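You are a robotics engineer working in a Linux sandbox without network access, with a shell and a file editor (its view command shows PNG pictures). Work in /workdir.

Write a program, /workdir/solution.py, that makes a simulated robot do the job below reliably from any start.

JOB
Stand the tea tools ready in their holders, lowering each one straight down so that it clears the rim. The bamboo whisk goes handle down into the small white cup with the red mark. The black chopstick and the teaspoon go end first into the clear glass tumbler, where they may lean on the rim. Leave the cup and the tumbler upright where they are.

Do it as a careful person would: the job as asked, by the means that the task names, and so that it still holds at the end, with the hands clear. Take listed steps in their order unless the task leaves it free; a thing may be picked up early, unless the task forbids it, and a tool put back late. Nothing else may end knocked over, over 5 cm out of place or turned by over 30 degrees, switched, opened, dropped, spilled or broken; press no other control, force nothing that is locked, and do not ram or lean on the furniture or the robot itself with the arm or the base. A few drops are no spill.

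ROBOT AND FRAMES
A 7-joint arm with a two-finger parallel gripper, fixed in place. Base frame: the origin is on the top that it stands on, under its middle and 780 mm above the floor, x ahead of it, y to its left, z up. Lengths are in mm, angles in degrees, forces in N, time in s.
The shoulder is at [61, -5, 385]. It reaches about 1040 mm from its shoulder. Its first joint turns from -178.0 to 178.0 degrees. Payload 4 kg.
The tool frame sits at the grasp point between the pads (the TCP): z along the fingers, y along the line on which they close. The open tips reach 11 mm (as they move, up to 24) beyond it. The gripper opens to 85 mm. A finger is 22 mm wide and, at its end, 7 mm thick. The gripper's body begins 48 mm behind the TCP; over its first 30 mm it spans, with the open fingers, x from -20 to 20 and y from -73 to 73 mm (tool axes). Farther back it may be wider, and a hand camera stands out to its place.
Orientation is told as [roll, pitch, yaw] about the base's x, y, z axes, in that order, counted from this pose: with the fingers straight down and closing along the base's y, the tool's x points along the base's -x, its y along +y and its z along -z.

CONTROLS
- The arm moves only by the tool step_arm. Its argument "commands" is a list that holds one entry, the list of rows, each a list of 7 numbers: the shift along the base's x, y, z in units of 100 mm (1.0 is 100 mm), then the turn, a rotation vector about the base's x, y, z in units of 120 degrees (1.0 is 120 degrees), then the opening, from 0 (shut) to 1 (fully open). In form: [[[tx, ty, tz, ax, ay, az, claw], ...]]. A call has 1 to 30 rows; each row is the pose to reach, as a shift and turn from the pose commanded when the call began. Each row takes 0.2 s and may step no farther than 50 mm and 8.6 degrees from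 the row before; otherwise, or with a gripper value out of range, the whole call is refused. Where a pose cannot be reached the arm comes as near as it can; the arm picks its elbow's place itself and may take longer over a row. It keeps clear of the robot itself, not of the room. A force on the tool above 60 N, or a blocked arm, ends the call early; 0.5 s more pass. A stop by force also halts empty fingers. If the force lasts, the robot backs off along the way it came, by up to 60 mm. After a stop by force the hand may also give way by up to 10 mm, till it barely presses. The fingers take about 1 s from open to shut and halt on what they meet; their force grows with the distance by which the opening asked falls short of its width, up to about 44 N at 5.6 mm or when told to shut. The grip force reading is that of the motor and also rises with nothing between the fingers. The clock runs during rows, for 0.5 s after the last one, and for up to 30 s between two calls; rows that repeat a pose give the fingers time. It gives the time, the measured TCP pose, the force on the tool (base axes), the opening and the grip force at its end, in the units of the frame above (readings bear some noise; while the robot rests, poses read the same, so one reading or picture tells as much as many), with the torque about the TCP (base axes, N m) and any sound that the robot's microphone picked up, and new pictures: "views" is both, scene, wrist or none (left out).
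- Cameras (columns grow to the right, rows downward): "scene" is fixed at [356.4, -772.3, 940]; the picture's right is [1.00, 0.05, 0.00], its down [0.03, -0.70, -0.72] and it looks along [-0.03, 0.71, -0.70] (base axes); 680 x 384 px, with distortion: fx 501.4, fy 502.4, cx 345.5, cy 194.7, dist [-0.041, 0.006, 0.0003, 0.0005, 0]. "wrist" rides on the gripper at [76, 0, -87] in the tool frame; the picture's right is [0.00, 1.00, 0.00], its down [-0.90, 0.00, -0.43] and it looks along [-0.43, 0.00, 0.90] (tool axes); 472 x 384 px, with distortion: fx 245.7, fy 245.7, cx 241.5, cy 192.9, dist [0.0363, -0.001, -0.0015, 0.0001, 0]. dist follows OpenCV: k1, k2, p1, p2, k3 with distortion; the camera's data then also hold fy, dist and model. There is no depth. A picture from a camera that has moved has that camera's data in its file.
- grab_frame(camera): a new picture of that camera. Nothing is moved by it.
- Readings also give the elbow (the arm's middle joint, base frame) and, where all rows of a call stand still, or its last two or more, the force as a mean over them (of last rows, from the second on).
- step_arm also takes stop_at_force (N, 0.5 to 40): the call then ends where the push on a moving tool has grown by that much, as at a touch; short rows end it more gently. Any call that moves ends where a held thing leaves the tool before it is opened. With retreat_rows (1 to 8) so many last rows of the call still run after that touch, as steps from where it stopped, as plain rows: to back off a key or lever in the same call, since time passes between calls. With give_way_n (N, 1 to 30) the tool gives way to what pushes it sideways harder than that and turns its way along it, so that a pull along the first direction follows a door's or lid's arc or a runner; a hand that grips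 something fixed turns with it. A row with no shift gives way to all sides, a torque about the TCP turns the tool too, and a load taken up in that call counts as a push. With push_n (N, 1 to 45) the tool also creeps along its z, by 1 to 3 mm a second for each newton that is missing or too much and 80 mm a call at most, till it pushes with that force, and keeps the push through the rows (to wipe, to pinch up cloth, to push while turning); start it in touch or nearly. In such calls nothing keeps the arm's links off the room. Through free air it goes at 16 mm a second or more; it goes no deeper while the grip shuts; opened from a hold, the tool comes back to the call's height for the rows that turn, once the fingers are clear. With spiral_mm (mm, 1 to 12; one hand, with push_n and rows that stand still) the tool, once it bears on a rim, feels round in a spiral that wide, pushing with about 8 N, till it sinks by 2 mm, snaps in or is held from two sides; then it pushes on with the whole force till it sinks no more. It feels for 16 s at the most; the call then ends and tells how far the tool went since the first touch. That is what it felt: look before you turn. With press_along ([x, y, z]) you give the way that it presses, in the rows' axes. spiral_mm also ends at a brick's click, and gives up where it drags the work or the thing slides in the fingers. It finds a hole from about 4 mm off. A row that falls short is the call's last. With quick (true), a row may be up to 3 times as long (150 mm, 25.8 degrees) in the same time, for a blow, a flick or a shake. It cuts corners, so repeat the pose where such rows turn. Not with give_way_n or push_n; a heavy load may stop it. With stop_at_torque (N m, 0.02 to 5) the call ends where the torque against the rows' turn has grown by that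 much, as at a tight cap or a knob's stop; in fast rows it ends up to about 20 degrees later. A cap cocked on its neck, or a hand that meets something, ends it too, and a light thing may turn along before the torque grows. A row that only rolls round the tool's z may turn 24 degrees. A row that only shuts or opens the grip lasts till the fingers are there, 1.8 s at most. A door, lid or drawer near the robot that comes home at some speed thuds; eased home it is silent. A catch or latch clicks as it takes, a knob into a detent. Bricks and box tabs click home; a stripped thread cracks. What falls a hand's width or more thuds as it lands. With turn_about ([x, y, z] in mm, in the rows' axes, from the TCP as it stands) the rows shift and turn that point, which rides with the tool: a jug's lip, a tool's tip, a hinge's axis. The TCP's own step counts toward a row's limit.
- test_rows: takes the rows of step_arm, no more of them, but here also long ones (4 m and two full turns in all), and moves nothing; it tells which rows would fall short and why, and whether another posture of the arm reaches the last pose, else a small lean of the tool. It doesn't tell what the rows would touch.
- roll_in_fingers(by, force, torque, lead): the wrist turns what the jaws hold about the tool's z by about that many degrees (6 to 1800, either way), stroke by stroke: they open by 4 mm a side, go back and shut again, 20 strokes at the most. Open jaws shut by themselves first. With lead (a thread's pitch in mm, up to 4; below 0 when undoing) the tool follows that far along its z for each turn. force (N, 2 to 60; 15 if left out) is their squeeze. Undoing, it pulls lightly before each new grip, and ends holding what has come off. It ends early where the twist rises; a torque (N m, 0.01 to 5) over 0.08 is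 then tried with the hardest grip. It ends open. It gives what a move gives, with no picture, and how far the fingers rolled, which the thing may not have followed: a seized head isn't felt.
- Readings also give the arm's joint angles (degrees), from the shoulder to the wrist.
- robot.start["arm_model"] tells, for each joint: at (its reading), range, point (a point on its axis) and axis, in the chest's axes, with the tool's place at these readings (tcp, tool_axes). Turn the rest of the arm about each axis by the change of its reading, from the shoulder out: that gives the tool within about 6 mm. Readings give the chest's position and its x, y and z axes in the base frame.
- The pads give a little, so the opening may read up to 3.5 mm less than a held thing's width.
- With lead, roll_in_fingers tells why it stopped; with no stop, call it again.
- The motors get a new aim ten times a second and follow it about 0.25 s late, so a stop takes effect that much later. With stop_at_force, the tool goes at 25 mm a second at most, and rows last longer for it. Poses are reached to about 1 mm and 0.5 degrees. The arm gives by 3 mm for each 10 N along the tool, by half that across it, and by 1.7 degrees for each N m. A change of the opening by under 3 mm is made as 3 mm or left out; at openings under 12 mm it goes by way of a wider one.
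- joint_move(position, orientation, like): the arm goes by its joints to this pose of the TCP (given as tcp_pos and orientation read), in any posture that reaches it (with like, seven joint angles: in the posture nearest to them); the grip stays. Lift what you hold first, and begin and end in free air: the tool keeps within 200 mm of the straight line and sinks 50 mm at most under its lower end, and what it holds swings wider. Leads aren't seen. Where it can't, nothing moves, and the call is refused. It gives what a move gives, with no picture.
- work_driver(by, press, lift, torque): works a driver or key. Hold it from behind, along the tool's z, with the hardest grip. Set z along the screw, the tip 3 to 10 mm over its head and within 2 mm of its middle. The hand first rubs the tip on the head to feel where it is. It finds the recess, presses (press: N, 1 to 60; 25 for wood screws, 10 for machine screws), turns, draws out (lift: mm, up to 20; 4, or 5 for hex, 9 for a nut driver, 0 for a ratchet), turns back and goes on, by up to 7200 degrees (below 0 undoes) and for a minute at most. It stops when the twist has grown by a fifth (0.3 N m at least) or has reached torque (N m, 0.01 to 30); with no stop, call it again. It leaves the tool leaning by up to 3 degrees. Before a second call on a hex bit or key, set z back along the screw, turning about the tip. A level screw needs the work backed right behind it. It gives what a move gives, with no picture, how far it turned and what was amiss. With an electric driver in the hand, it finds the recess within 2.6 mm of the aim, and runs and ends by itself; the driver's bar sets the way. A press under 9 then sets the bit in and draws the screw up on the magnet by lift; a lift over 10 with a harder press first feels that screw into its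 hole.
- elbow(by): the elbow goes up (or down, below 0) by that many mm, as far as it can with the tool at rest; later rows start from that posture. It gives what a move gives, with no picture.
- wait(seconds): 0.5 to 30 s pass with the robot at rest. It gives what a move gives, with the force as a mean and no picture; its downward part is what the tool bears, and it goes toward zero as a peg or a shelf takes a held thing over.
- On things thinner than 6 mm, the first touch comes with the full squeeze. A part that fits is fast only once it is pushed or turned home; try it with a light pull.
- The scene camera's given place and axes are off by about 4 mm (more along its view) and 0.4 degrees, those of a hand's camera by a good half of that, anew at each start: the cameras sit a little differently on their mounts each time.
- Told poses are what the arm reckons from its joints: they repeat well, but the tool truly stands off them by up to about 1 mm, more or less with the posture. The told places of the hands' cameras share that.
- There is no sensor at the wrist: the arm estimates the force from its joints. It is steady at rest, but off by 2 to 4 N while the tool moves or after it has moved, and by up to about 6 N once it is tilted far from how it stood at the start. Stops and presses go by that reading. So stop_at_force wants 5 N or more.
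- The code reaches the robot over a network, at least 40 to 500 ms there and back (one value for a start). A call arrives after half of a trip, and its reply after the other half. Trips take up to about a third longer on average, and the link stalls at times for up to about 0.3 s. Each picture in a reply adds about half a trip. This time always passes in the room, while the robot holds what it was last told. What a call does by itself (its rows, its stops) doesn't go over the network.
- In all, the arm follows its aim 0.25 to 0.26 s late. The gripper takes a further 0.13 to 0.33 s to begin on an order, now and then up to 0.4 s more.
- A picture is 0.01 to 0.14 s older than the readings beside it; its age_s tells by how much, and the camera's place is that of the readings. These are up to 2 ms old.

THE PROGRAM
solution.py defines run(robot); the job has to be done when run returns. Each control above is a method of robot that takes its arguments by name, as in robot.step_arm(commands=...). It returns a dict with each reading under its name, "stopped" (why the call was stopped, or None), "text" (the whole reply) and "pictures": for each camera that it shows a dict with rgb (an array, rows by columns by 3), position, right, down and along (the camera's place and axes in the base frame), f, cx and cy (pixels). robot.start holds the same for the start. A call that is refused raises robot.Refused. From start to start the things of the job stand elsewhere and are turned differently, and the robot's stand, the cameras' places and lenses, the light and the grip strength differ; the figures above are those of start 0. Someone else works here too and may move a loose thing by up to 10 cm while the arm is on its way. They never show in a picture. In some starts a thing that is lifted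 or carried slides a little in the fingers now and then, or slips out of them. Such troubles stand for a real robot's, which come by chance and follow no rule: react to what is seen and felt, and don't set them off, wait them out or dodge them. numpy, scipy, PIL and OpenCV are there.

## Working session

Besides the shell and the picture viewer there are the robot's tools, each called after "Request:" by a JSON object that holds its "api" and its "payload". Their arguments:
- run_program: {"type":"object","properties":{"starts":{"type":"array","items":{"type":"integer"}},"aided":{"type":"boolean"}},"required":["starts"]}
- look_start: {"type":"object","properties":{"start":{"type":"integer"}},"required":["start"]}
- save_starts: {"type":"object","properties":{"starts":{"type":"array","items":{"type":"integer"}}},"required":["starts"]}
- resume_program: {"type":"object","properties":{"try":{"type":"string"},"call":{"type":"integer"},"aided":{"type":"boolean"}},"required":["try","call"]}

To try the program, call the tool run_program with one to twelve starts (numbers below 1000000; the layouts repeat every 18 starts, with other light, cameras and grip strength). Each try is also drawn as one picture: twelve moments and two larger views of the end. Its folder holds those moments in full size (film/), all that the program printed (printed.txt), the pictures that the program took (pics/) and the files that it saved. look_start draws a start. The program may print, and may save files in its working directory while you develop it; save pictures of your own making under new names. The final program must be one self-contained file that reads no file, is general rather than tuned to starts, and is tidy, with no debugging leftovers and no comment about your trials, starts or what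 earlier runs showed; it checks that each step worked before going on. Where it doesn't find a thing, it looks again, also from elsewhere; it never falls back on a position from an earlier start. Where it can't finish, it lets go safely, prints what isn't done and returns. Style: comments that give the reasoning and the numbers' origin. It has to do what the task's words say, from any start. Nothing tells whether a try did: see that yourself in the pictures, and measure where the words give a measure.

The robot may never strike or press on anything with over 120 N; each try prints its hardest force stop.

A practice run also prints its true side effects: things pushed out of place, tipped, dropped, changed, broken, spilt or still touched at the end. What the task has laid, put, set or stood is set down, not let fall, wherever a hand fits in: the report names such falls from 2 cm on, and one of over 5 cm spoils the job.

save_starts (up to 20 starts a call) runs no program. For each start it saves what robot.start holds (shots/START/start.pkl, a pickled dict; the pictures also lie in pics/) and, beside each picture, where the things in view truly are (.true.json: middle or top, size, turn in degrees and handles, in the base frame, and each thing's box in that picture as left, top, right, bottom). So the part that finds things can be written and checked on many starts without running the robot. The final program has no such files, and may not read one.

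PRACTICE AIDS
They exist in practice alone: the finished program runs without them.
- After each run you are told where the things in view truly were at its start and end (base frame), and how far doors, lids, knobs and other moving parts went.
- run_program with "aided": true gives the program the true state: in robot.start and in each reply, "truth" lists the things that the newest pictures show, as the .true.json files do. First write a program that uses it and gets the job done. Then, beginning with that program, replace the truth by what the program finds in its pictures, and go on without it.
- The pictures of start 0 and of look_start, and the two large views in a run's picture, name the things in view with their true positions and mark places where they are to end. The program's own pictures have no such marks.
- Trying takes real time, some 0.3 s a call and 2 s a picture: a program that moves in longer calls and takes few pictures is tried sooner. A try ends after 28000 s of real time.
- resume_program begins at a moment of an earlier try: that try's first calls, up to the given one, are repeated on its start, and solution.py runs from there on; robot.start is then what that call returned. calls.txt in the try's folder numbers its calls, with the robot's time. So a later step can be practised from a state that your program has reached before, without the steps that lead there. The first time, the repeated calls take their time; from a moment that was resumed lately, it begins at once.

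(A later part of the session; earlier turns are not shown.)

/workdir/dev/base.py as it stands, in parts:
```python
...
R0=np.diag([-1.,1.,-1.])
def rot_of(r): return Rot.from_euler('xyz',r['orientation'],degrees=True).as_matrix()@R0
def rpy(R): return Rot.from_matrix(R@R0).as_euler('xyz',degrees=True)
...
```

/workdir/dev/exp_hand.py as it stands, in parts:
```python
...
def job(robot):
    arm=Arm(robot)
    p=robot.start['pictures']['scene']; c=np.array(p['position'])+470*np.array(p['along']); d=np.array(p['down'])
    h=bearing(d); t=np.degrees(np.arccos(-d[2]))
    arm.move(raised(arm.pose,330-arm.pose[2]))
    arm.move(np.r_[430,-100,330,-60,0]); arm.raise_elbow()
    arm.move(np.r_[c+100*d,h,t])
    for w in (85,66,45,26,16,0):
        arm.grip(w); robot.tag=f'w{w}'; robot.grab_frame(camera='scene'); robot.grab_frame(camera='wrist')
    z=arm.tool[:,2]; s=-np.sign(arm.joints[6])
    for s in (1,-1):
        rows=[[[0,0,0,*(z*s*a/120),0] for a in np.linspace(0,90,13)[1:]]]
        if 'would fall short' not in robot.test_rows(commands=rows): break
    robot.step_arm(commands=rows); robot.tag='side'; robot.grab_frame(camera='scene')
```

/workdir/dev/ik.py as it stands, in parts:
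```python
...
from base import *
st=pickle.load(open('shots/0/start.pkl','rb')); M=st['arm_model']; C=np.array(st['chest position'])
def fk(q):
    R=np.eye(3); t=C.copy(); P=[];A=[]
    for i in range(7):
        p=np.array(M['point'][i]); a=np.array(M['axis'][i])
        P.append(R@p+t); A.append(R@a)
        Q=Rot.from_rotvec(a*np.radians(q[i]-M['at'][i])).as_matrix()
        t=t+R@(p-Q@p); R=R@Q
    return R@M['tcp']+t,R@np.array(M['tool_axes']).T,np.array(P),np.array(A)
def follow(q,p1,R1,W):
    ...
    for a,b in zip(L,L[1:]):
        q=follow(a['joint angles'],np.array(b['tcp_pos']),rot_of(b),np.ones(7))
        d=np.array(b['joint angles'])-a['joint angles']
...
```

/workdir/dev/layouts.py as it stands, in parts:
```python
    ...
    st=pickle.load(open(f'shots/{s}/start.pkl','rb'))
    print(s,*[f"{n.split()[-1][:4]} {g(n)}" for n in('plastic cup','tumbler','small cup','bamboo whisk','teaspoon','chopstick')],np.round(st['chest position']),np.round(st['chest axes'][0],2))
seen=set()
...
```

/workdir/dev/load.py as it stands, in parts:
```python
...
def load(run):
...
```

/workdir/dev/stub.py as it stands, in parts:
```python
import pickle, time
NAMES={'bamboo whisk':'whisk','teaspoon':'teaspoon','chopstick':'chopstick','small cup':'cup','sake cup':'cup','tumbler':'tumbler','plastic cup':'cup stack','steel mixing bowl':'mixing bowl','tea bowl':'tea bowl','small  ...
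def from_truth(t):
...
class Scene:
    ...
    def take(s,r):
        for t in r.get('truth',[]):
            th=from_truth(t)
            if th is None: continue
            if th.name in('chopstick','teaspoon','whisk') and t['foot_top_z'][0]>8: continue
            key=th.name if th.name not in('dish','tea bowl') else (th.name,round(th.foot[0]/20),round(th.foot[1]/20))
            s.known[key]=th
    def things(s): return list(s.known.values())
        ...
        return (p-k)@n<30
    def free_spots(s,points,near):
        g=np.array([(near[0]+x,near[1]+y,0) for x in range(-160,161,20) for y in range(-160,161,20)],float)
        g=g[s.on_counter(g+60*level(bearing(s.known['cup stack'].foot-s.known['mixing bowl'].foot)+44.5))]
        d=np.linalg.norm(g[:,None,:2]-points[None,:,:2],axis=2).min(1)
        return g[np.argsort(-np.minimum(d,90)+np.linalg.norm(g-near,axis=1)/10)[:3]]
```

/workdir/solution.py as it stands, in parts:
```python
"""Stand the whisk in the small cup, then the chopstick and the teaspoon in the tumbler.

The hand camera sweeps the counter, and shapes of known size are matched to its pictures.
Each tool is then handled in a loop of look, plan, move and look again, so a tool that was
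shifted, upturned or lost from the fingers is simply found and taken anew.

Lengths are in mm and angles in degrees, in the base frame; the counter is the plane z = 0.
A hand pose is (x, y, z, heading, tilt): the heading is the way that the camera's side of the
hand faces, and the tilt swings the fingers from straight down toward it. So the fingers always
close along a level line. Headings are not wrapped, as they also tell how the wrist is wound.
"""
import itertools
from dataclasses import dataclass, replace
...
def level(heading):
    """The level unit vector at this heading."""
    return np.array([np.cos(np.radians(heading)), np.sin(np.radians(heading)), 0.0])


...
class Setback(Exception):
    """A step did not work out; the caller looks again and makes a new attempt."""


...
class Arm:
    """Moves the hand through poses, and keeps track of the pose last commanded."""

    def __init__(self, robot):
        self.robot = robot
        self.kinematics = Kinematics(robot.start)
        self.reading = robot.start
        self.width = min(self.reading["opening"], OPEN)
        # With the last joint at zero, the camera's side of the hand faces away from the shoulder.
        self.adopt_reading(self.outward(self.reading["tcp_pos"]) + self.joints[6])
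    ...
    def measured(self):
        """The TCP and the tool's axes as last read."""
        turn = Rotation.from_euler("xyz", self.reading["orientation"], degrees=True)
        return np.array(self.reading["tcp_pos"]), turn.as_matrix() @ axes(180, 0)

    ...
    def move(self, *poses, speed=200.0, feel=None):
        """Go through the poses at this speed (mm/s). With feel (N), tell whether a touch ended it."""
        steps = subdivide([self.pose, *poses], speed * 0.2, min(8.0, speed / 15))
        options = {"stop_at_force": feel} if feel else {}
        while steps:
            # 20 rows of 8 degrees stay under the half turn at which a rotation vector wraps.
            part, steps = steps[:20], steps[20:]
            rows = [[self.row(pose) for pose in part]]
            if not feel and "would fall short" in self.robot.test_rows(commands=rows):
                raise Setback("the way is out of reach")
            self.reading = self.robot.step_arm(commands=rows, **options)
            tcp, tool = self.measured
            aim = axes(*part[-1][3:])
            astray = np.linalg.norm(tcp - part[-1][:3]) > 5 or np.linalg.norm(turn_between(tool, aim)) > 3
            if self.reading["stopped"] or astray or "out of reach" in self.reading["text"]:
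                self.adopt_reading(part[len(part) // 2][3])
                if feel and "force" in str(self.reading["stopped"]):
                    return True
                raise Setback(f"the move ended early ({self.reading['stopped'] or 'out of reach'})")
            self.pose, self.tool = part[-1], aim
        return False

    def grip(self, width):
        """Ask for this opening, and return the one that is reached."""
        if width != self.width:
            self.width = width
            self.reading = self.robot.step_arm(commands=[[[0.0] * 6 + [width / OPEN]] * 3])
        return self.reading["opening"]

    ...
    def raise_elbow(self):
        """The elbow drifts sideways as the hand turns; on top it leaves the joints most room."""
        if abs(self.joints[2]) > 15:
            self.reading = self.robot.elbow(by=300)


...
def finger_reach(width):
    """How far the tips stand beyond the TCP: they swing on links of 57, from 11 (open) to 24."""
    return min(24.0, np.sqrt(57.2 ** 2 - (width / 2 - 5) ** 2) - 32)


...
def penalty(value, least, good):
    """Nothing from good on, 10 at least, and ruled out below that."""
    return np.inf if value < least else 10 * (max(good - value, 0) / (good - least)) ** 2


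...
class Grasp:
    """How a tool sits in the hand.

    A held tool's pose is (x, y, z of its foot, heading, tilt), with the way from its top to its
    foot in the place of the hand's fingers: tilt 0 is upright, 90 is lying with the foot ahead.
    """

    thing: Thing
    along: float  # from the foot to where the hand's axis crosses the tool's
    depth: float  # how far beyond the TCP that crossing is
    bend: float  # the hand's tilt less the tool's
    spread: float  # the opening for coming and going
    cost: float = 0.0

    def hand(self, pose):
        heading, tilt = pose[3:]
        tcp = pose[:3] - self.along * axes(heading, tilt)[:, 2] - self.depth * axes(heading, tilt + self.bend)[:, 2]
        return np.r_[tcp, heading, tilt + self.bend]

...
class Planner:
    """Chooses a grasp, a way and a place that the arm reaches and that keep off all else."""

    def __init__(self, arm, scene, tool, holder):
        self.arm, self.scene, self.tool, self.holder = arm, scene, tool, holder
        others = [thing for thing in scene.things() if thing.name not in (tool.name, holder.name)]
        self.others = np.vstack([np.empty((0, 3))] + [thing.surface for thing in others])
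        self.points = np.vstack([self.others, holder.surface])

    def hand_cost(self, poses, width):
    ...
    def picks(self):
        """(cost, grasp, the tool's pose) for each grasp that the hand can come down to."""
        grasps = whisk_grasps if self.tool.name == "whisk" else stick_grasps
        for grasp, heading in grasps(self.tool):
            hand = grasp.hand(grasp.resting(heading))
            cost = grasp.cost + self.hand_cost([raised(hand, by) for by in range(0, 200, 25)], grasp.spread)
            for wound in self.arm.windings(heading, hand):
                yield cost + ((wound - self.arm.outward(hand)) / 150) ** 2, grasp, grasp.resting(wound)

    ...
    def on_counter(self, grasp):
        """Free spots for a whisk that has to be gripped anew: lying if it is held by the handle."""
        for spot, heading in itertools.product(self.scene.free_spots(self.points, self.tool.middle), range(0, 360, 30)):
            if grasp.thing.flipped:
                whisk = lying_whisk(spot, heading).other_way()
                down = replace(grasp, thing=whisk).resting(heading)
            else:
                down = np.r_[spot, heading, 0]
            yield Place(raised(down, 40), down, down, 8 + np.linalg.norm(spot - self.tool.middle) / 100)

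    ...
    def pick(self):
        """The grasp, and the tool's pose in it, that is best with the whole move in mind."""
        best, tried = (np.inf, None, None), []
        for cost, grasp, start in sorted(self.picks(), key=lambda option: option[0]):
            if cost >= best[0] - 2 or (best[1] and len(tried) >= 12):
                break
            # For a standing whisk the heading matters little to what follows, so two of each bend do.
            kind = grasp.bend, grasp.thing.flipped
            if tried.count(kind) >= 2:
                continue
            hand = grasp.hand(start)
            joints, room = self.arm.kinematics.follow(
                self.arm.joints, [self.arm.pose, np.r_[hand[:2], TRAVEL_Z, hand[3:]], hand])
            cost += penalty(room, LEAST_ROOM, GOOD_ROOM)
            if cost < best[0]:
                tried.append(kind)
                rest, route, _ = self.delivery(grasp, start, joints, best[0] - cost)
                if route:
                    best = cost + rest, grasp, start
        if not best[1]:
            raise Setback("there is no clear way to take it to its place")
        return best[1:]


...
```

```bash
cd /workdir && cat > src/a_head.py <<'EOF'
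"""Stand the whisk in the small cup, then the chopstick and the teaspoon in the tumbler.

The hand camera sweeps the counter, and shapes of known size are matched to its pictures.
Each tool is then handled in a loop of look, plan, move and look again, so a tool that was
shifted, upturned or lost from the fingers is simply found and taken anew.

Lengths are in mm and angles in degrees, in the base frame; the counter is the plane z = 0.
A hand pose is (x, y, z, heading, tilt, lean). The heading is the way that the camera's side of
the hand faces; it is not wrapped, as it also tells how the wrist is wound. The tilt swings the
fingers from straight down toward the heading, and the lean swings them to the left of it.
Most functions take whole arrays of poses or points, so that many options are weighed at once.
"""
import itertools
from collections import Counter
from dataclasses import dataclass, replace
from functools import cache, cached_property

import cv2
import numpy as np
from scipy import ndimage, optimize
from scipy.spatial.transform import Rotation

UP = np.array([0.0, 0.0, 1.0])


# ---------------------------------------------------------------- geometry

def level(heading):
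    """The level unit vector at this heading."""
    angle = np.radians(heading)
    return np.stack([np.cos(angle), np.sin(angle), 0 * angle], -1)


def bearing(vector):
    return np.degrees(np.arctan2(vector[..., 1], vector[..., 0]))


def wrap(angle):
    return (angle + 180) % 360 - 180


def norm(vector):
    return np.linalg.norm(vector, axis=-1)


def unit(vector):
    return vector / norm(vector)[..., None]


def axes(pose):
    """The hand's x, y and z axes, as columns."""
    angles = pose[..., [3, 5, 4]] * [1, 1, -1]
    turn = Rotation.from_euler("ZXY", angles.reshape(-1, 3), degrees=True)
    return turn.as_matrix().reshape(*angles.shape, 3) * [1, -1, -1]


def turn_between(old, new):
    """The rotation vector that takes the old axes to the new ones."""
    return Rotation.from_matrix(new @ old.swapaxes(-1, -2)).as_rotvec(degrees=True)


def shifted(pose, shift):
    return pose + np.concatenate([shift, 0 * shift], -1)


def raised(pose, by):
    return shifted(pose, np.multiply.outer(by, UP))


def way(*poses):
    """The poses in a row; arrays of poses give as many ways."""
    return np.stack(np.broadcast_arrays(*poses), -2)


def subdivide(ways, shift, turn):
    """The ways, without their first pose, in steps of at most this shift and turn."""
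    poses, steps = np.moveaxis(ways, -2, 0), []
    for a, b in zip(poses, poses[1:]):
        count = max(norm((b - a)[..., :3]).max() / shift, abs(b - a)[..., 3:].sum(-1).max() / turn, 1)
        steps.extend(np.linspace(a, b, int(np.ceil(count)) + 1)[1:])
    return way(*steps)


def rods(*rows):
    """Balls (x, y, z, radius) that fill rods (start, end, radius) and their mirror images in y."""
    balls = np.vstack([np.linspace((*a, r), (*b, r), int(norm(np.subtract(b, a)) / (r + 4)) + 2) for a, b, r in rows])
    return np.unique(np.vstack([balls, balls * [1, -1, 1, 1]]), axis=0)


def carried(points, poses):
    """Where points that are set out in the hand's axes come to be at each of the poses."""
    return poses[..., None, :3] + points[:, :3] @ axes(poses).swapaxes(-1, -2)


EOF
cat > src/b_things.py <<'EOF'
# ---------------------------------------------------------------- the things

# Outlines as (distance from the foot, radius), measured on the things. The foot of a tool is
# the end that should go down: the whisk's handle, the chopstick's tip, the spoon's bowl.
OUTLINES = {
    "whisk": ((0, 10.5), (52, 11), (75, 23), (95, 29), (108, 26)),
    "chopstick": ((0, 1.8), (115, 2.8), (230, 3.5)),
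    "teaspoon": ((0, 2), (6, 9), (15, 13.5), (25, 14.5), (36, 12), (47, 3), (70, 3), (132, 4.7), (140, 3)),
    "cup": ((0, 24), (45, 26)),
    "tumbler": ((0, 35), (92, 40)),
    "cup stack": ((0, 32), (105, 49), (198, 49)),
    "mixing bowl": ((0, 70), (50, 112), (98, 135)),
    "tea bowl": ((0, 40), (25, 60), (59, 62)),
    "dish": ((0, 25), (25, 42)),
}
FLOORS = {"cup": 5.0, "tumbler": 12.0}  # height of a holder's inner floor
WALL = 2.5  # thickness of a holder's wall
RESTING = {"chopstick": 3.0, "teaspoon": 6.0}  # height of the axis of a tool that lies
FAR = 75  # distances beyond this are of no interest


@cache
def distance_table(name):
    """Distances to a thing by (along its axis + FAR, out from its axis); holders are hollow."""
    outline = np.array(OUTLINES[name])
    along, out = np.mgrid[-FAR:outline[-1, 0] + FAR, :outline[:, 1].max() + FAR]
    depth = np.interp(along, *outline.T, left=-1, right=-1) - out
    return ndimage.distance_transform_edt((depth < 0) | ((depth > WALL) & (along > FLOORS.get(name, np.inf))))


@dataclass(frozen=True, eq=False)
class Thing:
    """A thing's place: its foot and the unit vector from there to its other end."""

    name: str
    foot: np.ndarray
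    axis: np.ndarray
    flipped: bool = False  # the other end counts as the foot

    @property
    def length(self):
        return OUTLINES[self.name][-1][0]

    @property
    def middle(self):
        return self.at(self.length / 2)

    def at(self, along):
        return self.foot + np.multiply.outer(along, self.axis)

    def radius(self, along):
        return np.interp(self.length - along if self.flipped else along, *np.transpose(OUTLINES[self.name]))

    def other_way(self):
        return Thing(self.name, self.at(self.length), -self.axis, not self.flipped)

    def distance(self, points):
        if self.flipped:
            return self.other_way().distance(points)
        table, offset = distance_table(self.name), points - self.foot
        along = offset @ self.axis
        out = np.sqrt(abs(np.einsum("...i,...i", offset, offset) - along ** 2))
        return table[np.clip(along + FAR + 0.5, 0, len(table) - 1).astype(int),
                     np.minimum(out + 0.5, table.shape[1] - 1).astype(int)]


def lying_whisk(middle, heading):
    """A whisk on its side, crown toward the heading: it rests on its handle's end and its crown."""
    slope = np.arctan((29 - 10.5) / 95)
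    axis = np.cos(slope) * level(heading) + np.sin(slope) * UP
    return Thing("whisk", np.r_[(middle - 54 * axis)[:2], 10.5], axis)


EOF
cat > src/c_arm.py <<'EOF'
# ---------------------------------------------------------------- the arm

OPEN = 85.0
CLEAR_Z = 225.0  # a little over the tallest thing, the cup stack
WRIST = 310.0  # from the TCP back to the wrist's middle, by the arm model


class Setback(Exception):
    """A step did not work out; the caller looks again and makes a new attempt."""


def finger_reach(width):
    """How far the tips stand beyond the TCP: they swing on links of 57, from 11 (open) to 24."""
    return min(24.0, np.sqrt(57.2 ** 2 - (width / 2 - 5) ** 2) - 32)


@cache
def hand_balls(width):
    """The hand at this opening, measured in side views of it."""
    pad, tip = width / 2, finger_reach(width)
    knuckle = (9, min(54 + 0.17 * width, 60), -64 - 0.3 * width)
    return rods(
        *[((x, pad + 3, tip - 3), (x, pad + 3, tip - 34), 4) for x in (-8, 8)],  # pads
        ((0, pad + 6, tip - 10), (0, pad + 6, tip - 42), 7),  # their backs
        *[((x, pad + 24, tip - 51), (x, *knuckle[1:]), 8) for x in (-9, 9)],  # outer links
        *[((x, pad + 6, tip - 46), (x, 13, -77), 8) for x in (-12, 12)],  # inner links
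        ((0, 8, -68), (0, 22, -88), 20),  # palm
        *[((x, 0, -115), (x, y, -115), 12) for x, y in ((-20, 20), (0, 28), (20, 20))],  # the body's edge
        ((0, 0, -142), (0, 0, -260), 41),  # body
        ((0, 0, -285), (0, 0, -WRIST - 25), 50),  # wrist
        ((-43, 0, -97), (-43, 0, -112), 17),  # plug
        ((82, 0, -102), (82, 0, -102), 20),  # hand camera
        ((45, 0, -122), (62, 0, -113), 8),  # its strut
        *[((x, 10, -156), (x, 32, -156), 17) for x in (48, 66)])  # the arm's own camera housing


def lowest(pose):
    """The height of the hand's lowest point, whatever its opening."""
    balls = np.vstack([hand_balls(0), hand_balls(OPEN)])
    return (carried(balls, pose)[..., 2] - balls[:, 3]).min(-1)


def overhead(pose):
    """The pose over this one at which the hand can travel over all things."""
    return raised(pose, np.maximum(CLEAR_Z - lowest(pose), 0))


class Kinematics:
    """Foretells the joint angles along ways: the arm moves its joints as little as it can."""

    def __init__(self, start):
        self.model = {key: np.array(value, float) for key, value in start["arm_model"].items()}
        self.chest = np.array(start["chest position"]), np.array(start["chest axes"]).T
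        self.shoulder = self.forward(self.model["at"][None])[2][0, 1]

    def forward(self, joints):
        """For rows of joint angles: the TCP, the tool's axes, and each joint's point and axis."""
        model, shift = self.model, self.chest[0]
        turn = np.tile(self.chest[1], (len(joints), 1, 1))
        points, spins = [], []
        for point, axis, angles in zip(model["point"], model["axis"], (joints - model["at"]).T):
            points.append(turn @ point + shift)
            spins.append(turn @ axis)
            turn = turn @ Rotation.from_rotvec(np.outer(angles, axis), degrees=True).as_matrix()
            shift = points[-1] - turn @ point
        return turn @ model["tcp"] + shift, turn @ model["tool_axes"].T, np.stack(points, 1), np.stack(spins, 1)

    def follow(self, joints, ways):
        """The joints at each way's end, and the least room to a joint's end along it."""
        joints, room = np.tile(joints, (len(ways), 1)), np.full(len(ways), np.inf)
        low, high = self.model["range"].T
        for poses in np.moveaxis(subdivide(ways, 60, 20), 1, 0):
            aim = axes(poses)
            for _ in range(2):
                tcp, tool, points, spins = self.forward(joints)
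                effect = np.concatenate([np.cross(spins, tcp[:, None] - points) / 1000, spins], 2)
                error = np.c_[(poses[:, :3] - tcp) / 1000, np.radians(turn_between(tool, aim))]
                step = effect @ np.linalg.solve(effect.swapaxes(1, 2) @ effect + 1e-6 * np.eye(6), error[..., None])
                joints += np.degrees(step[..., 0])
            # A straight elbow is where the reach ends, so it counts as an end 10 degrees early.
            room = np.c_[room, joints - low, high - joints, joints[:, 3] - 12].min(1)
            # No good either: a step that does not settle, or an elbow that comes down to the things.
            room[(abs(step).max((1, 2)) > 0.14) | (points[:, 3, 2] < CLEAR_Z + 125)] = -1
        return joints, room


class Arm:
    """Moves the hand through poses, and keeps track of the pose last commanded."""

    def __init__(self, robot):
        self.robot = robot
        self.kinematics = Kinematics(robot.start)
        self.reading = robot.start
        self.width = min(self.reading["opening"], OPEN)
        # With the last joint at zero, the camera's side of the hand faces away from the shoulder.
        self.adopt_reading(self.outward(self.measured[0]) + self.joints[6])

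    @property
    def joints(self):
        return np.array(self.reading["joint angles"], float)

    @property
    def measured(self):
        """The TCP and the tool's axes as last read."""
        turn = Rotation.from_euler("xyz", self.reading["orientation"], degrees=True)
        return np.array(self.reading["tcp_pos"]), turn.as_matrix() * [-1, 1, -1]

    def outward(self, point):
        return bearing(point[..., :3] - self.kinematics.shoulder)

    def windings(self, poses):
        """(index, whole turns to add) for each way to wind the wrist to one of these poses.

        The last joint turns 175 either way, and the elbow adds a little to that.
        """
        turns = 360 * np.arange(-2, 3)
        index, which = np.nonzero(abs((poses[:, 3] - self.outward(poses))[:, None] + turns) < 195)
        return index, np.outer(turns[which], [0, 0, 0, 1, 0, 0])

    def adopt_reading(self, about):
        """After a stop, rows count from where the arm stands; about is a heading near to it."""
        tcp, tool = self.measured
        heading, lean, tilt = Rotation.from_matrix(tool * [1, -1, -1]).as_euler("ZXY", degrees=True)
        self.pose = np.r_[tcp, about + wrap(heading - about), -tilt, lean]

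    def rows(self, poses):
        shift, turn = poses[:, :3] - self.pose[:3], turn_between(axes(self.pose), axes(poses))
        return [np.c_[shift / 100, turn / 120, np.full(len(poses), self.width / OPEN)].tolist()]

    def move(self, *poses, speed=200.0, feel=None):
        """Go through the poses at this speed (mm/s). With feel (N), tell whether a touch ended it."""
        steps = subdivide(way(self.pose, *poses), speed * 0.2, min(8.0, speed / 15))
        options = {"stop_at_force": feel} if feel else {}
        # 20 rows of 8 degrees stay under the half turn at which a rotation vector wraps.
        for part in np.split(steps, range(20, len(steps), 20)):
            rows = self.rows(part)
            if not feel and "would fall short" in self.robot.test_rows(commands=rows):
                raise Setback("the way is out of reach")
            self.reading = self.robot.step_arm(commands=rows, **options)
            tcp, tool = self.measured
            astray = norm(tcp - part[-1, :3]) > 5 or norm(turn_between(tool, axes(part[-1]))) > 3
            if self.reading["stopped"] or astray or "out of reach" in self.reading["text"]:
                self.adopt_reading(part[len(part) // 2, 3])
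                if feel and "force" in str(self.reading["stopped"]):
                    return True
                raise Setback(f"the move ended early ({self.reading['stopped'] or 'out of reach'})")
            self.pose = part[-1]
        return False

    def grip(self, width):
        """Ask for this opening, and return the one that is reached."""
        if width != self.width:
            self.width = width
            self.reading = self.robot.step_arm(commands=self.rows(way(*[self.pose] * 3)))
        return self.reading["opening"]

    def crossings(self, goals):
        """Ways up and over the things to above the goals, with their last joints and their room.

        Where the straight way strains a joint, the hand does its turning at half reach instead.
        """
        start, goals, shoulder = overhead(self.pose), overhead(goals), self.kinematics.shoulder
        options = []
        for pull in (0, 1):
            inner = [shifted(pose, pull * (shoulder + 480 * level(self.outward(pose)) - pose[..., :3]) * [1, 1, 0])
                     for pose in (start, goals)]
            ways = way(self.pose, start, *inner, goals)
            options.append((ways, *self.kinematics.follow(self.joints, ways)))
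        better = (options[0][2] < 8) & (options[1][2] > options[0][2])
        for straight, pulled in zip(*options):
            straight[better] = pulled[better]
        return options[0]

    def travel(self, goal):
        ways, _, _ = self.crossings(goal[None])
        self.move(*ways[0, 1:])

    def raise_elbow(self):
        """The elbow drifts sideways as the hand turns; on top it leaves the joints most room."""
        if abs(self.joints[2]) > 15:
            self.reading = self.robot.elbow(by=300)


EOF
cat > src/d_plan.py <<'EOF'
# ---------------------------------------------------------------- planning

LEAST_GAP, GOOD_GAP = 3.0, 20.0  # things are placed to about 3, so a smaller gap may be none
LEAST_ROOM, GOOD_ROOM = 2.0, 15.0  # degrees left to a joint's end


def penalty(value, least, good):
    """Nothing from good on, 10 at least, and ruled out below that."""
    return np.where(value < least, np.inf, 10 * (np.maximum(good - value, 0) / (good - least)) ** 2)


def gaps(balls, ways, things):
    """For each way, the least gap between the things and balls that ride along it."""
    centres = carried(balls, ways).reshape(-1, 3)
    distance = np.full(len(centres), float(FAR))
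    x, y, z = centres.T.astype(np.float32, order="C")
    for thing in things:
        ends, wide = thing.at([0, thing.length]), FAR + max(radius for _, radius in OUTLINES[thing.name])
        low, high = ends.min(0) - wide, ends.max(0) + [wide, wide, FAR]
        near = np.flatnonzero((x > low[0]) & (x < high[0]) & (y > low[1]) & (y < high[1]) & (z < high[2]))
        distance[near] = np.minimum(distance[near], thing.distance(centres[near]))
    return (distance.reshape(*ways.shape[:-1], -1) - balls[:, 3]).min((-1, -2))


def column(poses, height):
    """The ways straight up from the poses."""
    return raised(poses[..., None, :], np.linspace(0, height, int(height / 25) + 2))


@dataclass(frozen=True)
class Grasp:
    """How a tool sits in the hand.

    A held tool has a pose like the hand's, with its foot in the place of the TCP and the way from
    its top to its foot in the place of the fingers: tilt 0 is upright, 90 is lying foot ahead.
    """

    thing: Thing
    along: float  # from the foot to where the hand's axis crosses the tool's
    depth: float  # how far beyond the TCP that crossing is
    bend: float  # the hand's tilt less the tool's
    skew: float = 0.0  # the hand's lean less the tool's

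    @property
    def width(self):
        return 2 * self.thing.radius(self.along)

    @property
    def spread(self):
        """The opening for coming and going: it leaves 8 a side, twice what the camera may be off."""
        return 2 * round(self.width / 2) + 16

    @cached_property
    def balls(self):
        along = np.arange(2, self.thing.length, 7)
        radii = self.thing.radius(along)
        thick = np.minimum(radii, 5 if self.thing.name == "teaspoon" else along + 4)  # a spoon is flat
        return rods(*[((0, 0, -s), (0, r - t, -s), t) for s, r, t in zip(along, radii, thick)])

    def hand(self, pose):
        hand = pose + [0, 0, 0, 0, self.bend, self.skew]
        return shifted(hand, -self.along * axes(pose)[..., 2] - self.depth * axes(hand)[..., 2])

    def placed(self, pose):
        thing = replace(self.thing, foot=pose[:3], axis=-axes(pose)[:, 2])
        return thing.other_way() if thing.flipped else thing

    def leaving(self, pose):
        """The hand's way out from a tool at this pose: off a stick sideways, and then up."""
        hand = self.hand(pose)
        back = shifted(hand, -axes(hand)[..., 2] * (0 if self.thing.name == "whisk" else 40))
        return way(hand, back, overhead(back))


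def resting_pose(thing, heading, lean=0.0):
    """A tool's pose where it rests, seen by a hand of about this heading."""
    if abs(thing.axis[2]) < 0.9:
        heading += wrap(2 * (bearing(thing.axis) - heading)) / 2
    return np.r_[thing.foot, heading, np.degrees(np.arctan2(-thing.axis @ level(heading), thing.axis[2])), lean]


def stick_grasps(thing):
    """(cost, grasp, the tool's pose) for the chopstick or the spoon.

    The hand has to swing by a right angle, so it takes the tool tilted 30 degrees one way and
    ends 60 the other way. It takes it well up from the foot, to stay over the tumbler's rim, and
    with the lowest corner of the pads on the counter. Either end may go first. The camera sees
    best from the foot's side, and a lean, which lifts one pad, is only for tight spots.
    """
    best, least, leans = (160, 112, (0, -7, 7)) if thing.name == "chopstick" else (104, 68, (0, -8, 8, -15, 15))
    for tool, extra in ((thing, 0), (thing.other_way(), 0 if thing.name == "chopstick" else 6)):
        for along, tilt, side in itertools.product(range(least, tool.length - 18, 12), range(0, 60, 10), (1, -1)):
            if max(tool.radius(along + np.array([-13, 13]))) > 6 or along > best + 24:
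                continue  # the spoon's bowl gives no hold, and an end gives the weight too long a lever
            angle = np.radians(tilt)
            depth = finger_reach(0) - (RESTING[thing.name] - 1 - 11 * np.sin(angle)) / np.cos(angle)
            grasp = Grasp(tool, along, depth, side * (tilt - 90))
            cost = extra + ((along - best) / 25) ** 2 + ((tilt - 25) / 18) ** 2 + 3 * (side < 0)
            for lean in leans:
                yield cost + abs(lean) / 4, grasp, resting_pose(tool, bearing(-side * tool.axis), lean)


def whisk_grasps(whisk):
    """(cost, grasp, the tool's pose) for the whisk.

    The handle has to go into the cup, so the whisk is held by its crown, where that is widest and
    round enough to be taken aslant. One that stands on its crown is taken by the handle instead,
    to be laid down first.
    """
    crown = max(OUTLINES["whisk"], key=lambda point: point[1])[0]
    if whisk.axis[2] > 0.9:
        for tilt, lean in itertools.product(range(-30, 50, 10), (0, -9, 9, -17, 17)):
            grasp = Grasp(whisk, crown, 5.0, tilt, lean)
            for heading in range(0, 360, 20):
                yield (tilt / 25) ** 2 + (lean / 8) ** 2, grasp, resting_pose(whisk, heading)
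    elif whisk.axis[2] < -0.9:
        tool = whisk.other_way()
        for tilt, heading in itertools.product((-45, -55, -65, -75), range(0, 360, 15)):
            yield ((tilt + 55) / 15) ** 2, Grasp(tool, 80.0, 12.0, tilt), resting_pose(tool, heading)
    else:
        for side, tilt in itertools.product((1, -1), range(0, 60, 10)):
            pose = resting_pose(whisk, bearing(-side * whisk.axis))
            yield ((tilt - 35) / 20) ** 2 + (side < 0), Grasp(whisk, crown, 6.0, side * tilt - pose[4]), pose


@dataclass(frozen=True, eq=False)
class Plan:
    """The tool's poses: it is carried along route, sinks to down, leans to final and is let go."""

    cost: float
    grasp: Grasp
    route: np.ndarray
    down: np.ndarray
    final: np.ndarray


class Planner:
    """Chooses a grasp, a way and a place that the arm reaches and that keep off all else."""

    def __init__(self, arm, scene, tool, holder):
        self.arm, self.scene, self.tool, self.holder = arm, scene, tool, holder
        self.others = [thing for thing in scene.things() if thing.name not in (tool.name, holder.name)]
        self.things = [*self.others, holder]
        self.places = cache(self.places)

    def hand_cost(self, ways, width):
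        """The cost of the hand's nearness to things along the ways, and of its first pose's reach."""
        first, balls = ways[..., 0, :], hand_balls(width)
        body = balls[balls[:, 2] < -25]
        gap = np.minimum(gaps(balls, ways, self.things), (carried(body, first)[..., 2] - body[:, 3]).min(-1))
        wrist = first[..., :3] - WRIST * axes(first)[..., 2]
        # The room beyond the work is not mapped, so the wrist should not swing out into it.
        spare = np.maximum(norm(first[..., :2]), 620) + 60 - norm(wrist[..., :2])
        # The two long links, 420 and 315, put the wrist 250 to 730 from the shoulder.
        reach = 240 - abs(norm(wrist - self.arm.kinematics.shoulder) - 490)
        return penalty(gap, LEAST_GAP, GOOD_GAP) + penalty(spare, 0, 50) + penalty(reach, 0, 10)

    def winding_cost(self, hands):
        return ((hands[..., 3] - self.arm.outward(hands)) / 150) ** 2

    def picks(self):
        """(cost, grasp, the tool's pose) for each grasp that the hand can come down to."""
        options = (whisk_grasps if self.tool.name == "whisk" else stick_grasps)(self.tool)
        for grasp, group in itertools.groupby(options, lambda option: option[1]):
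            costs, _, starts = map(np.array, zip(*group))
            hands = grasp.hand(starts)
            costs = costs + self.hand_cost(column(hands, 180), grasp.spread)
            for i, turns in zip(*self.arm.windings(hands)):
                if np.isfinite(costs[i]):
                    yield costs[i] + self.winding_cost(hands[i] + turns), grasp, starts[i] + turns

    def in_cup(self):
        return np.zeros(24), np.array([(*self.holder.at(FLOORS["cup"]), h, 0, 0) for h in range(0, 360, 15)])

    def in_tumbler(self, grasp):
        """For each heading, the spots where the tool sinks farthest from the wall and what is in it."""
        floor = self.holder.at(FLOORS["tumbler"])
        shifts = [(0, 0), *itertools.product((9, 17), range(0, 360, 45))]
        downs = np.array([[(*floor + out * level(h + turn), h, 0, 0) for out, turn in shifts]
                          for h in range(0, 360, 15)])
        sinking = raised(downs[..., None, :], np.arange(20, 100, 12))
        costs = (penalty(gaps(grasp.balls, sinking, [self.holder]), 4, 18)
                 + penalty(gaps(grasp.balls, sinking, self.others), -4, 10))
        rows, best = np.arange(len(downs))[:, None], np.argsort(costs, 1, kind="stable")[:, :2]
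        return costs[rows, best].ravel(), downs[rows, best].reshape(-1, 6)

    def on_counter(self, grasp):
        """Free spots for a whisk that has to be gripped anew: lying if it is held by the handle."""
        downs = []
        for spot, heading in itertools.product(self.scene.free_spots(self.things, self.tool.middle), range(0, 360, 30)):
            whisk = lying_whisk(spot, heading).other_way() if grasp.thing.flipped else Thing("whisk", spot, UP)
            downs.append(resting_pose(whisk, heading))
        downs = np.array(downs)
        return 8 + penalty(gaps(grasp.balls, downs[:, None], self.things), 10, 60), downs

    def places(self, grasp):
        """The costs and the tool's poses of the places that leave the hand room."""
        if self.tool.name != "whisk":
            costs, downs = self.in_tumbler(grasp)
        elif grasp.thing.flipped:
            costs, downs = self.on_counter(grasp)
        elif self.tool.axis[2] > 0.9:
            costs, downs = self.in_cup()
        else:
            costs, downs = map(np.concatenate, zip(self.in_cup(), self.on_counter(grasp)))
        hands = grasp.hand(downs)
        costs = costs + self.hand_cost(column(hands, 100), grasp.spread)
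        index, turns = self.arm.windings(hands)
        return costs[index] + self.winding_cost(hands[index] + turns), downs[index] + turns

    def route(self, grasp, start, down, joints):
        """(cost, the tool's poses, the joints at down): low and over the counter, in case it slips."""
        above = raised(down, self.holder.length + 12 - FLOORS[self.holder.name])
        extra, swerve = np.array(list(itertools.product((0, 20, 55, 100, 165), range(-180, 181, 60)))).T
        first, last = raised(start, above[2] - start[2] + extra), raised(above, extra)
        middle = shifted((first + last) / 2, np.outer(swerve, level(bearing(down - start) + 90)))
        across = subdivide(way(first, middle, last), 25, 12)
        centres = carried(np.array([[0, 0, -self.tool.length / 2]]), across)[..., 0, :]
        routes = way(start, first, *np.moveaxis(across, 1, 0), above)
        joints, room = self.arm.kinematics.follow(joints, grasp.hand(subdivide(way(
            start, start, first, middle, last, down), 60, 20)))
        gap = np.minimum(gaps(grasp.balls, across, self.things) + 8,
                         gaps(hand_balls(grasp.spread), grasp.hand(across), self.things))
        costs = (extra / 30 + abs(swerve) / 90 + 10 * np.mean(~self.scene.on_counter(centres), 1)
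                 + penalty(gap, LEAST_GAP + 8, GOOD_GAP) + penalty(room, LEAST_ROOM, GOOD_ROOM))
        best = costs.argmin()
        return costs[best], routes[best], joints[best]

    def leanings(self, grasp, down):
        """(cost, the tool's pose) for ways to lean it in the tumbler, so that it does not topple there.

        A tool comes to rest with its foot at the wall and its stem on the rim across from it. The
        hand takes it most of that way and stops short of both, so as not to push the light glass.
        The chopstick is best turned toward or from the arm and away from the spoon: the hand has to
        come from the side with the spoon, and then the spoon's flat faces it.
        """
        holder, floor = self.holder, FLOORS["tumbler"]
        yield 6.0, down
        foot_room = holder.radius(floor) - WALL - grasp.thing.radius(15) - 6
        rim_room = holder.radius(holder.length) - WALL - 6
        for toward, share in itertools.product(range(0, 360, 30), (1, 0.5, 0)):
            foot = down[:3] + share * (holder.at(floor) - foot_room * level(toward) - down[:3])
            axis = unit(holder.at(holder.length) + rim_room * level(toward) - foot)
            angles = -np.arcsin(axis @ level(down[3])), np.arctan2(-axis @ level(down[3] + 90), axis[2])
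            cost = 1 - share
            if self.tool.name == "chopstick":
                spoon = next((thing for thing in self.others if thing.name == "teaspoon"), holder)
                cost += 3 * (1 - share) + 3 * (level(toward) @ level(self.arm.outward(foot) + 90)) ** 2
                cost += penalty(norm((foot + 200 * axis - spoon.middle)[:2]), 0, 160)
            yield cost, np.r_[foot, down[3], np.degrees(angles)]

    def release(self, grasp, down, joints):
        """(cost, the tool's pose) for letting go, with a clear way out."""
        options = self.leanings(grasp, down) if self.holder.name == "tumbler" else [(0.0, down)]
        costs, finals = map(np.array, zip(*options))
        leaning, out = subdivide(way(down, finals), 8, 8), grasp.leaving(finals)
        hands = np.concatenate([grasp.hand(leaning), subdivide(out, 25, 20)], 1)
        _, room = self.arm.kinematics.follow(joints, np.concatenate([hands[:, :1], out], 1))
        costs = (costs + penalty(gaps(hand_balls(grasp.spread), hands, self.things), LEAST_GAP, GOOD_GAP) / 2
                 + penalty(gaps(grasp.balls, leaning, self.others), -4, 4) + penalty(room, LEAST_ROOM, GOOD_ROOM))
        return costs.min(), finals[costs.argmin()]

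    def delivery(self, cost, grasp, start, joints):
        """Plans for the two most promising places, for a tool that is held at start."""
        costs, downs = self.places(grasp)
        costs, downs = costs[np.isfinite(costs)], downs[np.isfinite(costs)]
        height = self.holder.length
        ways = subdivide(way(start, start, raised(start, height), raised(downs, height), downs), 60, 20)
        _, room = self.arm.kinematics.follow(joints, grasp.hand(ways))
        costs = costs + abs(downs[:, 3] - start[3]) / 120
        for i in np.argsort(costs + penalty(room, -1, GOOD_ROOM) * 3)[:2]:
            route_cost, route, there = self.route(grasp, start, downs[i], joints)
            if np.isfinite(route_cost):
                release_cost, final = self.release(grasp, downs[i], there)
                yield Plan(cost + costs[i] + route_cost + release_cost, grasp, route, downs[i], final)

    def plan(self):
        """The best plan for the whole move. Grasps are worked out in the order of their promise."""
        picks = [(cost + self.places(grasp)[0].min(), cost, grasp, start) for cost, grasp, start in self.picks()]
        picks = sorted((pick for pick in picks if np.isfinite(pick[0])), key=lambda pick: pick[0])[:300]
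        best, tried = Plan(np.inf, *[None] * 4), Counter()
        if picks:
            hands = np.array([grasp.hand(start) for _, _, grasp, start in picks])
            ways = np.concatenate([self.arm.crossings(hands)[0], hands[:, None]], 1)
            joints, room = self.arm.kinematics.follow(self.arm.joints, ways)
            strain = penalty(room, LEAST_ROOM, GOOD_ROOM)
            promise = strain + [pick[0] for pick in picks]
            for i in np.argsort(promise):
                if promise[i] >= best.cost - 3 or tried.total() >= (6 if best.grasp else 40):
                    break
                _, cost, grasp, start = picks[i]
                kind = grasp.thing.flipped, grasp.bend, grasp.skew, start[3] // 180
                if tried[kind] < (1 if best.grasp else 2):
                    tried[kind] += 1
                    plans = self.delivery(cost + strain[i], grasp, start, joints[i])
                    best = min([best, *plans], key=lambda plan: plan.cost)
        if not best.grasp:
            raise Setback("there is no clear way to take it to its place")
        return best


EOF
python3 - <<'EOF'
s=open('dev/stub.py').read()
a=s.index('    def free_spots')
s=s[:a]+'''    def free_spots(s,things,near):
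        g=np.array([(near[0]+x,near[1]+y,0) for x in range(-200,201,20) for y in range(-200,201,20)],float)
        g=g[s.on_counter(g+70*level(bearing(s.known['cup stack'].foot-s.known['mixing bowl'].foot)+44.5))]
        d=np.min([t.distance(g+z*UP) for t in things for z in(10,50,90)],0)
        return g[np.argsort(-d+np.linalg.norm(g-near,axis=1)/10)[:3]]
'''
open('dev/stub.py','w').write(s)
EOF
cat > dev/plantest.py <<'EOF'
import json,sys
exec(''.join(open(f).read() for f in('src/a_head.py','src/b_things.py','src/c_arm.py','src/d_plan.py','dev/stub.py')))
LAY=pickle.load(open('dev/layouts.pkl','rb'))
def scene_of(s):
    sc=Scene(); sc.take({'truth':list(LAY[s].values())})
    sc.known.setdefault('cup stack',Thing('cup stack',np.array([574.,175,0]),UP)); k=sc.known['cup stack'].foot; R=Rotation.from_euler('z',-45 if s==4 else 0,degrees=True)
    for key in [k_ for k_ in sc.known if isinstance(k_,tuple)]: del sc.known[key]
    for i,(n,x,y) in enumerate((('mixing bowl',578,-266),('dish',633,-33),('dish',698,-96),('tea bowl',685,69),('tea bowl',787,-3))):
        sc.known[n if i==0 else (n,i)]=Thing(n,k+R.apply([x-574,y-175,0]),UP)
    sc.known.setdefault('tumbler',Thing('tumbler',np.r_[370,-93,0.],UP))
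    return sc
class Fake: pass
def goto(arm,*poses):
    q,room=arm.kinematics.follow(arm.joints,way(arm.pose,*poses)[None]); arm.reading=dict(arm.reading); arm.reading['joint angles']=q[0]; arm.pose=poses[-1]; return room[0]
def home(arm,p):
    az=arm.outward(p); q=np.array([az,25,0,100,0,55,0.]); tcp,tool,_,_=arm.kinematics.forward(q[None])
    arm.reading=dict(arm.reading); arm.reading['joint angles']=q; arm.pose=np.r_[tcp[0],az,0,0]
    r=np.clip(norm((p-arm.kinematics.shoulder)[:2]),280,620)
    return goto(arm,np.r_[(arm.kinematics.shoulder+r*level(az))[:2],270,az,0,0])
def test(s,sc,order=(('whisk','cup'),('chopstick','tumbler'),('teaspoon','tumbler')),quiet=False):
    r=Fake(); r.start=pickle.load(open(f'shots/0/start.pkl','rb')); arm=Arm(r); out=[]
    for name,holder in order:
        tool=sc.known[name]; room=home(arm,tool.middle); t0=time.time()
        pl=Planner(arm,sc,tool,sc.known[holder])
        try: p=pl.plan()
        except Setback as e: print(s,name,e,len(list(pl.picks())),time.time()-t0); out.append(np.inf); del sc.known[name]; continue
        t1=time.time()-t0; g=p.grasp; st=p.route[0]; out.append(p.cost)
        hand=g.hand(st); r1=goto(arm,*arm.crossings(hand[None])[0][0],hand)
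        r2=goto(arm,*g.hand(way(*p.route,p.down,p.final))); hb=hand_balls(g.spread); fin=g.placed(p.final); up=fin.axis*np.sign(fin.axis[2])
        if not quiet or p.cost>quiet: print(f"{s:2d} {name:9s} flip {int(g.thing.flipped)} along {g.along:3.0f} pick {np.round(hand[3:]).astype(int)} gap {gaps(hb,column(hand,150),pl.things):.0f} room {r1:.0f} | cost {p.cost:.1f} h {p.down[3]:.0f} off {norm(p.down[:2]-pl.holder.foot[:2]):.0f} toolgap {gaps(g.balls,column(p.down,80),pl.others):.0f} lean {np.degrees(np.arccos(up[2])):.0f}>{bearing(up):.0f} top {p.route[:,2].max():.0f} gap {gaps(hb,g.hand(p.route[2:]),pl.things):.0f},{gaps(hb,g.hand(p.down)[None],pl.things):.0f},{gaps(hb,g.leaving(p.final),pl.things):.0f} room {r2:.0f} t {t1:.1f}")
        sc.known[name]=fin
        if name=='chopstick':
            d=level(bearing(up)); h=pl.holder; f=h.at(14)-30*d; th=Thing(name,f,unit(h.at(92)+34*d-f),g.thing.flipped); sc.known[name]=th.other_way() if th.flipped else th
    return out
if __name__=='__main__':
  for s in map(int,sys.argv[1:]): test(s,scene_of(s))
EOF
export OMP_NUM_THREADS=1 OPENBLAS_NUM_THREADS=1; time python3 dev/plantest.py 0 3 5 13
```

```text
 0 whisk     flip 0 along  95 pick [-20   0   0] gap 25 room 39 | cost 3.4 h -30 off 0 toolgap 47 lean 0>-0 top 77 gap 25,25,25 room 39 t 1.0
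 0 chopstick flip 0 along 160 pick [-135   20    0] gap 21 room 21 | cost 2.0 h -90 off 9 toolgap 72 lean 35>150 top 104 gap 25,25,25 room 13 t 2.1
 0 teaspoon  flip 0 along 116 pick [-135   10    0] gap 22 room 44 | cost 6.2 h -120 off 17 toolgap 10 lean 20>60 top 104 gap 25,24,17 room 18 t 2.4
 3 whisk     flip 0 along  95 pick [ 0 10  0] gap 25 room 26 | cost 2.2 h 0 off 0 toolgap 47 lean 0>0 top 77 gap 25,25,25 room 26 t 0.5
 3 chopstick flip 0 along 160 pick [-130   30    0] gap 25 room 18 | cost 2.1 h -120 off 9 toolgap 72 lean 35>150 top 104 gap 25,25,25 room 15 t 4.6
 3 teaspoon  flip 0 along 104 pick [122   0   8] gap 9 room 41 | cost 19.0 h 75 off 17 toolgap 7 lean 11>106 top 124 gap 15,12,9 room 20 t 2.5
 5 whisk     flip 0 along  95 pick [20 20  0] gap 25 room 14 | cost 3.6 h 45 off 0 toolgap 47 lean 0>0 top 77 gap 20,25,25 room 14 t 1.1
 5 chopstick flip 0 along 160 pick [-135   30    0] gap 20 room 14 | cost 1.4 h -120 off 9 toolgap 72 lean 35>150 top 104 gap 25,25,25 room 16 t 2.7
 5 teaspoon  flip 0 along 116 pick [-45  20 -15] gap 20 room 13 | cost 9.6 h -120 off 17 toolgap 10 lean 20>-120 top 104 gap 25,25,18 room 13 t 2.7
13 whisk     flip 0 along  95 pick [20 40 17] gap 25 room 41 | cost 15.0 h -45 off 0 toolgap 30 lean 0>-0 top 157 gap 15,17,17 room 15 t 0.5
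13 chopstick flip 1 along 160 pick [135  30   0] gap 25 room 27 | cost 2.5 h 120 off 9 toolgap 72 lean 35>-180 top 104 gap 25,25,25 room 28 t 3.6
13 teaspoon  flip 0 along 116 pick [155  10  -8] gap 25 room 43 | cost 9.0 h 90 off 17 toolgap 9 lean 10>-90 top 104 gap 25,24,17 room 20 t 2.8
real	0m27.854s
user	0m24.840s
sys	0m2.845s
```

```bash
cd /workdir && export OMP_NUM_THREADS=1 OPENBLAS_NUM_THREADS=1; (python3 dev/plantest.py 1 2 4 6 7 8 9 > /tmp/a.txt &  python3 dev/plantest.py 10 11 12 14 15 16 17 > /tmp/b.txt; wait); cat /tmp/a.txt /tmp/b.txt | sed 's/along//; s/flip/f/; s/  */ /g'
```

```text
 1 whisk f 0 95 pick [-20 0 0] gap 25 room 38 | cost 3.4 h -30 off 0 toolgap 47 lean 0>-0 top 77 gap 23,25,25 room 31 t 1.0
 1 chopstick f 0 148 pick [-135 20 0] gap 19 room 15 | cost 1.8 h -135 off 0 toolgap 71 lean 35>150 top 104 gap 25,25,25 room 14 t 5.7
 1 teaspoon f 0 116 pick [-37 10 0] gap 25 room 13 | cost 7.3 h -120 off 17 toolgap 10 lean 24>-2 top 124 gap 25,25,14 room 13 t 4.2
 2 whisk f 0 95 pick [ 0 20 0] gap 25 room 20 | cost 2.7 h 0 off 0 toolgap 45 lean 0>0 top 77 gap 19,25,25 room 20 t 0.8
 2 chopstick f 0 124 pick [-135 20 0] gap 22 room 14 | cost 5.6 h -120 off 0 toolgap 71 lean 35>150 top 104 gap 25,25,13 room 12 t 4.1
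 2 teaspoon f 0 104 pick [170 20 0] gap 25 room 21 | cost 9.3 h -120 off 17 toolgap 10 lean 10>60 top 124 gap 25,20,12 room 19 t 4.0
 4 whisk f 0 95 pick [-20 20 0] gap 25 room 15 | cost 3.6 h -45 off 0 toolgap 47 lean 0>-0 top 77 gap 21,20,20 room 15 t 1.2
 4 chopstick f 0 160 pick [78 30 0] gap 25 room 13 | cost 5.8 h 30 off 9 toolgap 72 lean 35>120 top 124 gap 25,25,25 room 12 t 2.7
 4 teaspoon f 0 104 pick [-180 20 0] gap 21 room 40 | cost 6.5 h -150 off 17 toolgap 10 lean 10>30 top 124 gap 25,20,12 room 26 t 2.2
 6 whisk f 0 95 pick [ 0 10 0] gap 25 room 22 | cost 1.5 h 0 off 0 toolgap 47 lean 0>0 top 77 gap 25,25,25 room 22 t 0.4
 6 chopstick f 0 160 pick [-142 30 0] gap 25 room 14 | cost 3.3 h -120 off 0 toolgap 72 lean 35>150 top 104 gap 25,25,25 room 13 t 3.0
 6 teaspoon f 0 116 pick [-42 0 0] gap 16 room 15 | cost 8.3 h -120 off 17 toolgap 10 lean 21>22 top 124 gap 25,16,16 room 15 t 2.7
 7 whisk f 0 95 pick [-20 20 0] gap 22 room 27 | cost 7.3 h -60 off 0 toolgap 31 lean 0>-0 top 157 gap 19,19,19 room 27 t 0.8
 7 chopstick f 0 160 pick [-135 30 0] gap 25 room 19 | cost 1.6 h -105 off 9 toolgap 72 lean 35>150 top 104 gap 25,25,25 room 17 t 3.1
 7 teaspoon f 0 116 pick [-135 10 0] gap 22 room 44 | cost 6.2 h -120 off 17 toolgap 10 lean 20>60 top 104 gap 25,24,17 room 23 t 2.0
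 8 whisk f 0 95 pick [-100 -10 0] gap 20 room 35 | cost 4.5 h -60 off 0 toolgap 47 lean 0>-0 top 77 gap 21,25,25 room 21 t 0.6
 8 chopstick f 1 160 pick [-142 20 0] gap 25 room 15 | cost 4.1 h -120 off 9 toolgap 72 lean 35>150 top 104 gap 25,25,25 room 12 t 2.8
 8 teaspoon f 0 104 pick [-135 20 0] gap 21 room 41 | cost 6.5 h -120 off 17 toolgap 9 lean 10>60 top 124 gap 25,20,12 room 24 t 2.1
 9 whisk f 0 95 pick [-100 -10 0] gap 22 room 34 | cost 3.5 h -90 off 0 toolgap 47 lean 0>-0 top 77 gap 22,25,25 room 22 t 0.6
 9 chopstick f 0 160 pick [-135 20 0] gap 25 room 15 | cost 1.6 h -120 off 9 toolgap 71 lean 35>150 top 104 gap 25,25,25 room 14 t 4.7
 9 teaspoon f 0 116 pick [-122 10 0] gap 25 room 44 | cost 6.0 h -120 off 17 toolgap 10 lean 20>60 top 124 gap 25,24,17 room 25 t 1.9
10 whisk f 0 95 pick [-80 0 0] gap 25 room 38 | cost 3.2 h 0 off 0 toolgap 38 lean 0>0 top 77 gap 21,18,18 room 38 t 1.0
10 chopstick f 0 160 pick [-131 20 0] gap 25 room 15 | cost 2.3 h -105 off 0 toolgap 71 lean 35>150 top 104 gap 25,25,25 room 15 t 4.7
10 teaspoon f 0 116 pick [44 0 0] gap 25 room 37 | cost 8.6 h -120 off 17 toolgap 10 lean 21>22 top 104 gap 25,16,16 room 18 t 3.1
11 whisk f 0 95 pick [ 0 10 0] gap 25 room 20 | cost 2.8 h 0 off 0 toolgap 47 lean 0>0 top 77 gap 23,25,25 room 20 t 0.8
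11 chopstick f 1 160 pick [-125 20 0] gap 25 room 13 | cost 3.4 h -135 off 0 toolgap 71 lean 35>150 top 104 gap 25,25,25 room 13 t 6.4
11 teaspoon f 0 104 pick [-117 20 0] gap 25 room 36 | cost 6.2 h -120 off 17 toolgap 9 lean 10>60 top 124 gap 25,20,12 room 25 t 3.4
12 whisk f 0 95 pick [0 0 0] gap 25 room 41 | cost 2.7 h 0 off 0 toolgap 43 lean 0>0 top 77 gap 25,23,23 room 29 t 0.7
12 chopstick f 0 160 pick [-132 30 0] gap 18 room 13 | cost 4.0 h -105 off 9 toolgap 72 lean 35>180 top 104 gap 25,25,25 room 17 t 2.9
12 teaspoon f 0 116 pick [-122 30 0] gap 20 room 35 | cost 5.2 h -90 off 17 toolgap 10 lean 20>90 top 124 gap 25,25,22 room 28 t 1.9
14 whisk f 0 95 pick [-80 0 0] gap 19 room 38 | cost 3.7 h -15 off 0 toolgap 46 lean 0>-0 top 77 gap 21,25,25 room 35 t 0.6
14 chopstick f 0 160 pick [-135 20 0] gap 25 room 15 | cost 1.5 h -120 off 9 toolgap 71 lean 35>150 top 104 gap 25,25,25 room 14 t 4.6
14 teaspoon f 0 104 pick [-66 30 0] gap 25 room 22 | cost 5.5 h -120 off 17 toolgap 10 lean 10>60 top 124 gap 25,22,16 room 22 t 3.4
15 whisk f 0 95 pick [0 0 0] gap 25 room 26 | cost 2.0 h 0 off 0 toolgap 46 lean 0>0 top 77 gap 25,25,25 room 26 t 0.5
15 chopstick f 0 160 pick [-135 20 0] gap 25 room 15 | cost 2.3 h -105 off 0 toolgap 72 lean 35>150 top 104 gap 25,25,25 room 14 t 2.3
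15 teaspoon f 0 104 pick [-135 20 0] gap 21 room 41 | cost 6.5 h -120 off 17 toolgap 10 lean 10>60 top 124 gap 25,20,12 room 19 t 2.5
16 whisk f 0 95 pick [ 0 20 0] gap 18 room 19 | cost 6.9 h -15 off 0 toolgap 47 lean 0>-0 top 157 gap 21,21,21 room 19 t 1.0
16 chopstick f 0 184 pick [-135 30 0] gap 18 room 14 | cost 2.5 h -120 off 9 toolgap 72 lean 35>150 top 104 gap 25,25,25 room 15 t 3.2
16 teaspoon f 0 116 pick [-24 0 0] gap 25 room 19 | cost 10.5 h -120 off 17 toolgap 10 lean 24>-2 top 104 gap 25,24,14 room 16 t 3.9
17 whisk f 0 95 pick [ 0 10 0] gap 25 room 29 | cost 4.5 h 15 off 0 toolgap 47 lean 0>0 top 77 gap 18,25,25 room 29 t 1.0
17 chopstick f 0 160 pick [-135 30 0] gap 25 room 19 | cost 1.6 h -105 off 9 toolgap 72 lean 35>150 top 104 gap 25,25,25 room 15 t 3.0
17 teaspoon f 0 116 pick [-135 10 0] gap 22 room 44 | cost 6.2 h -120 off 17 toolgap 10 lean 20>60 top 104 gap 25,24,17 room 21 t 2.3
```

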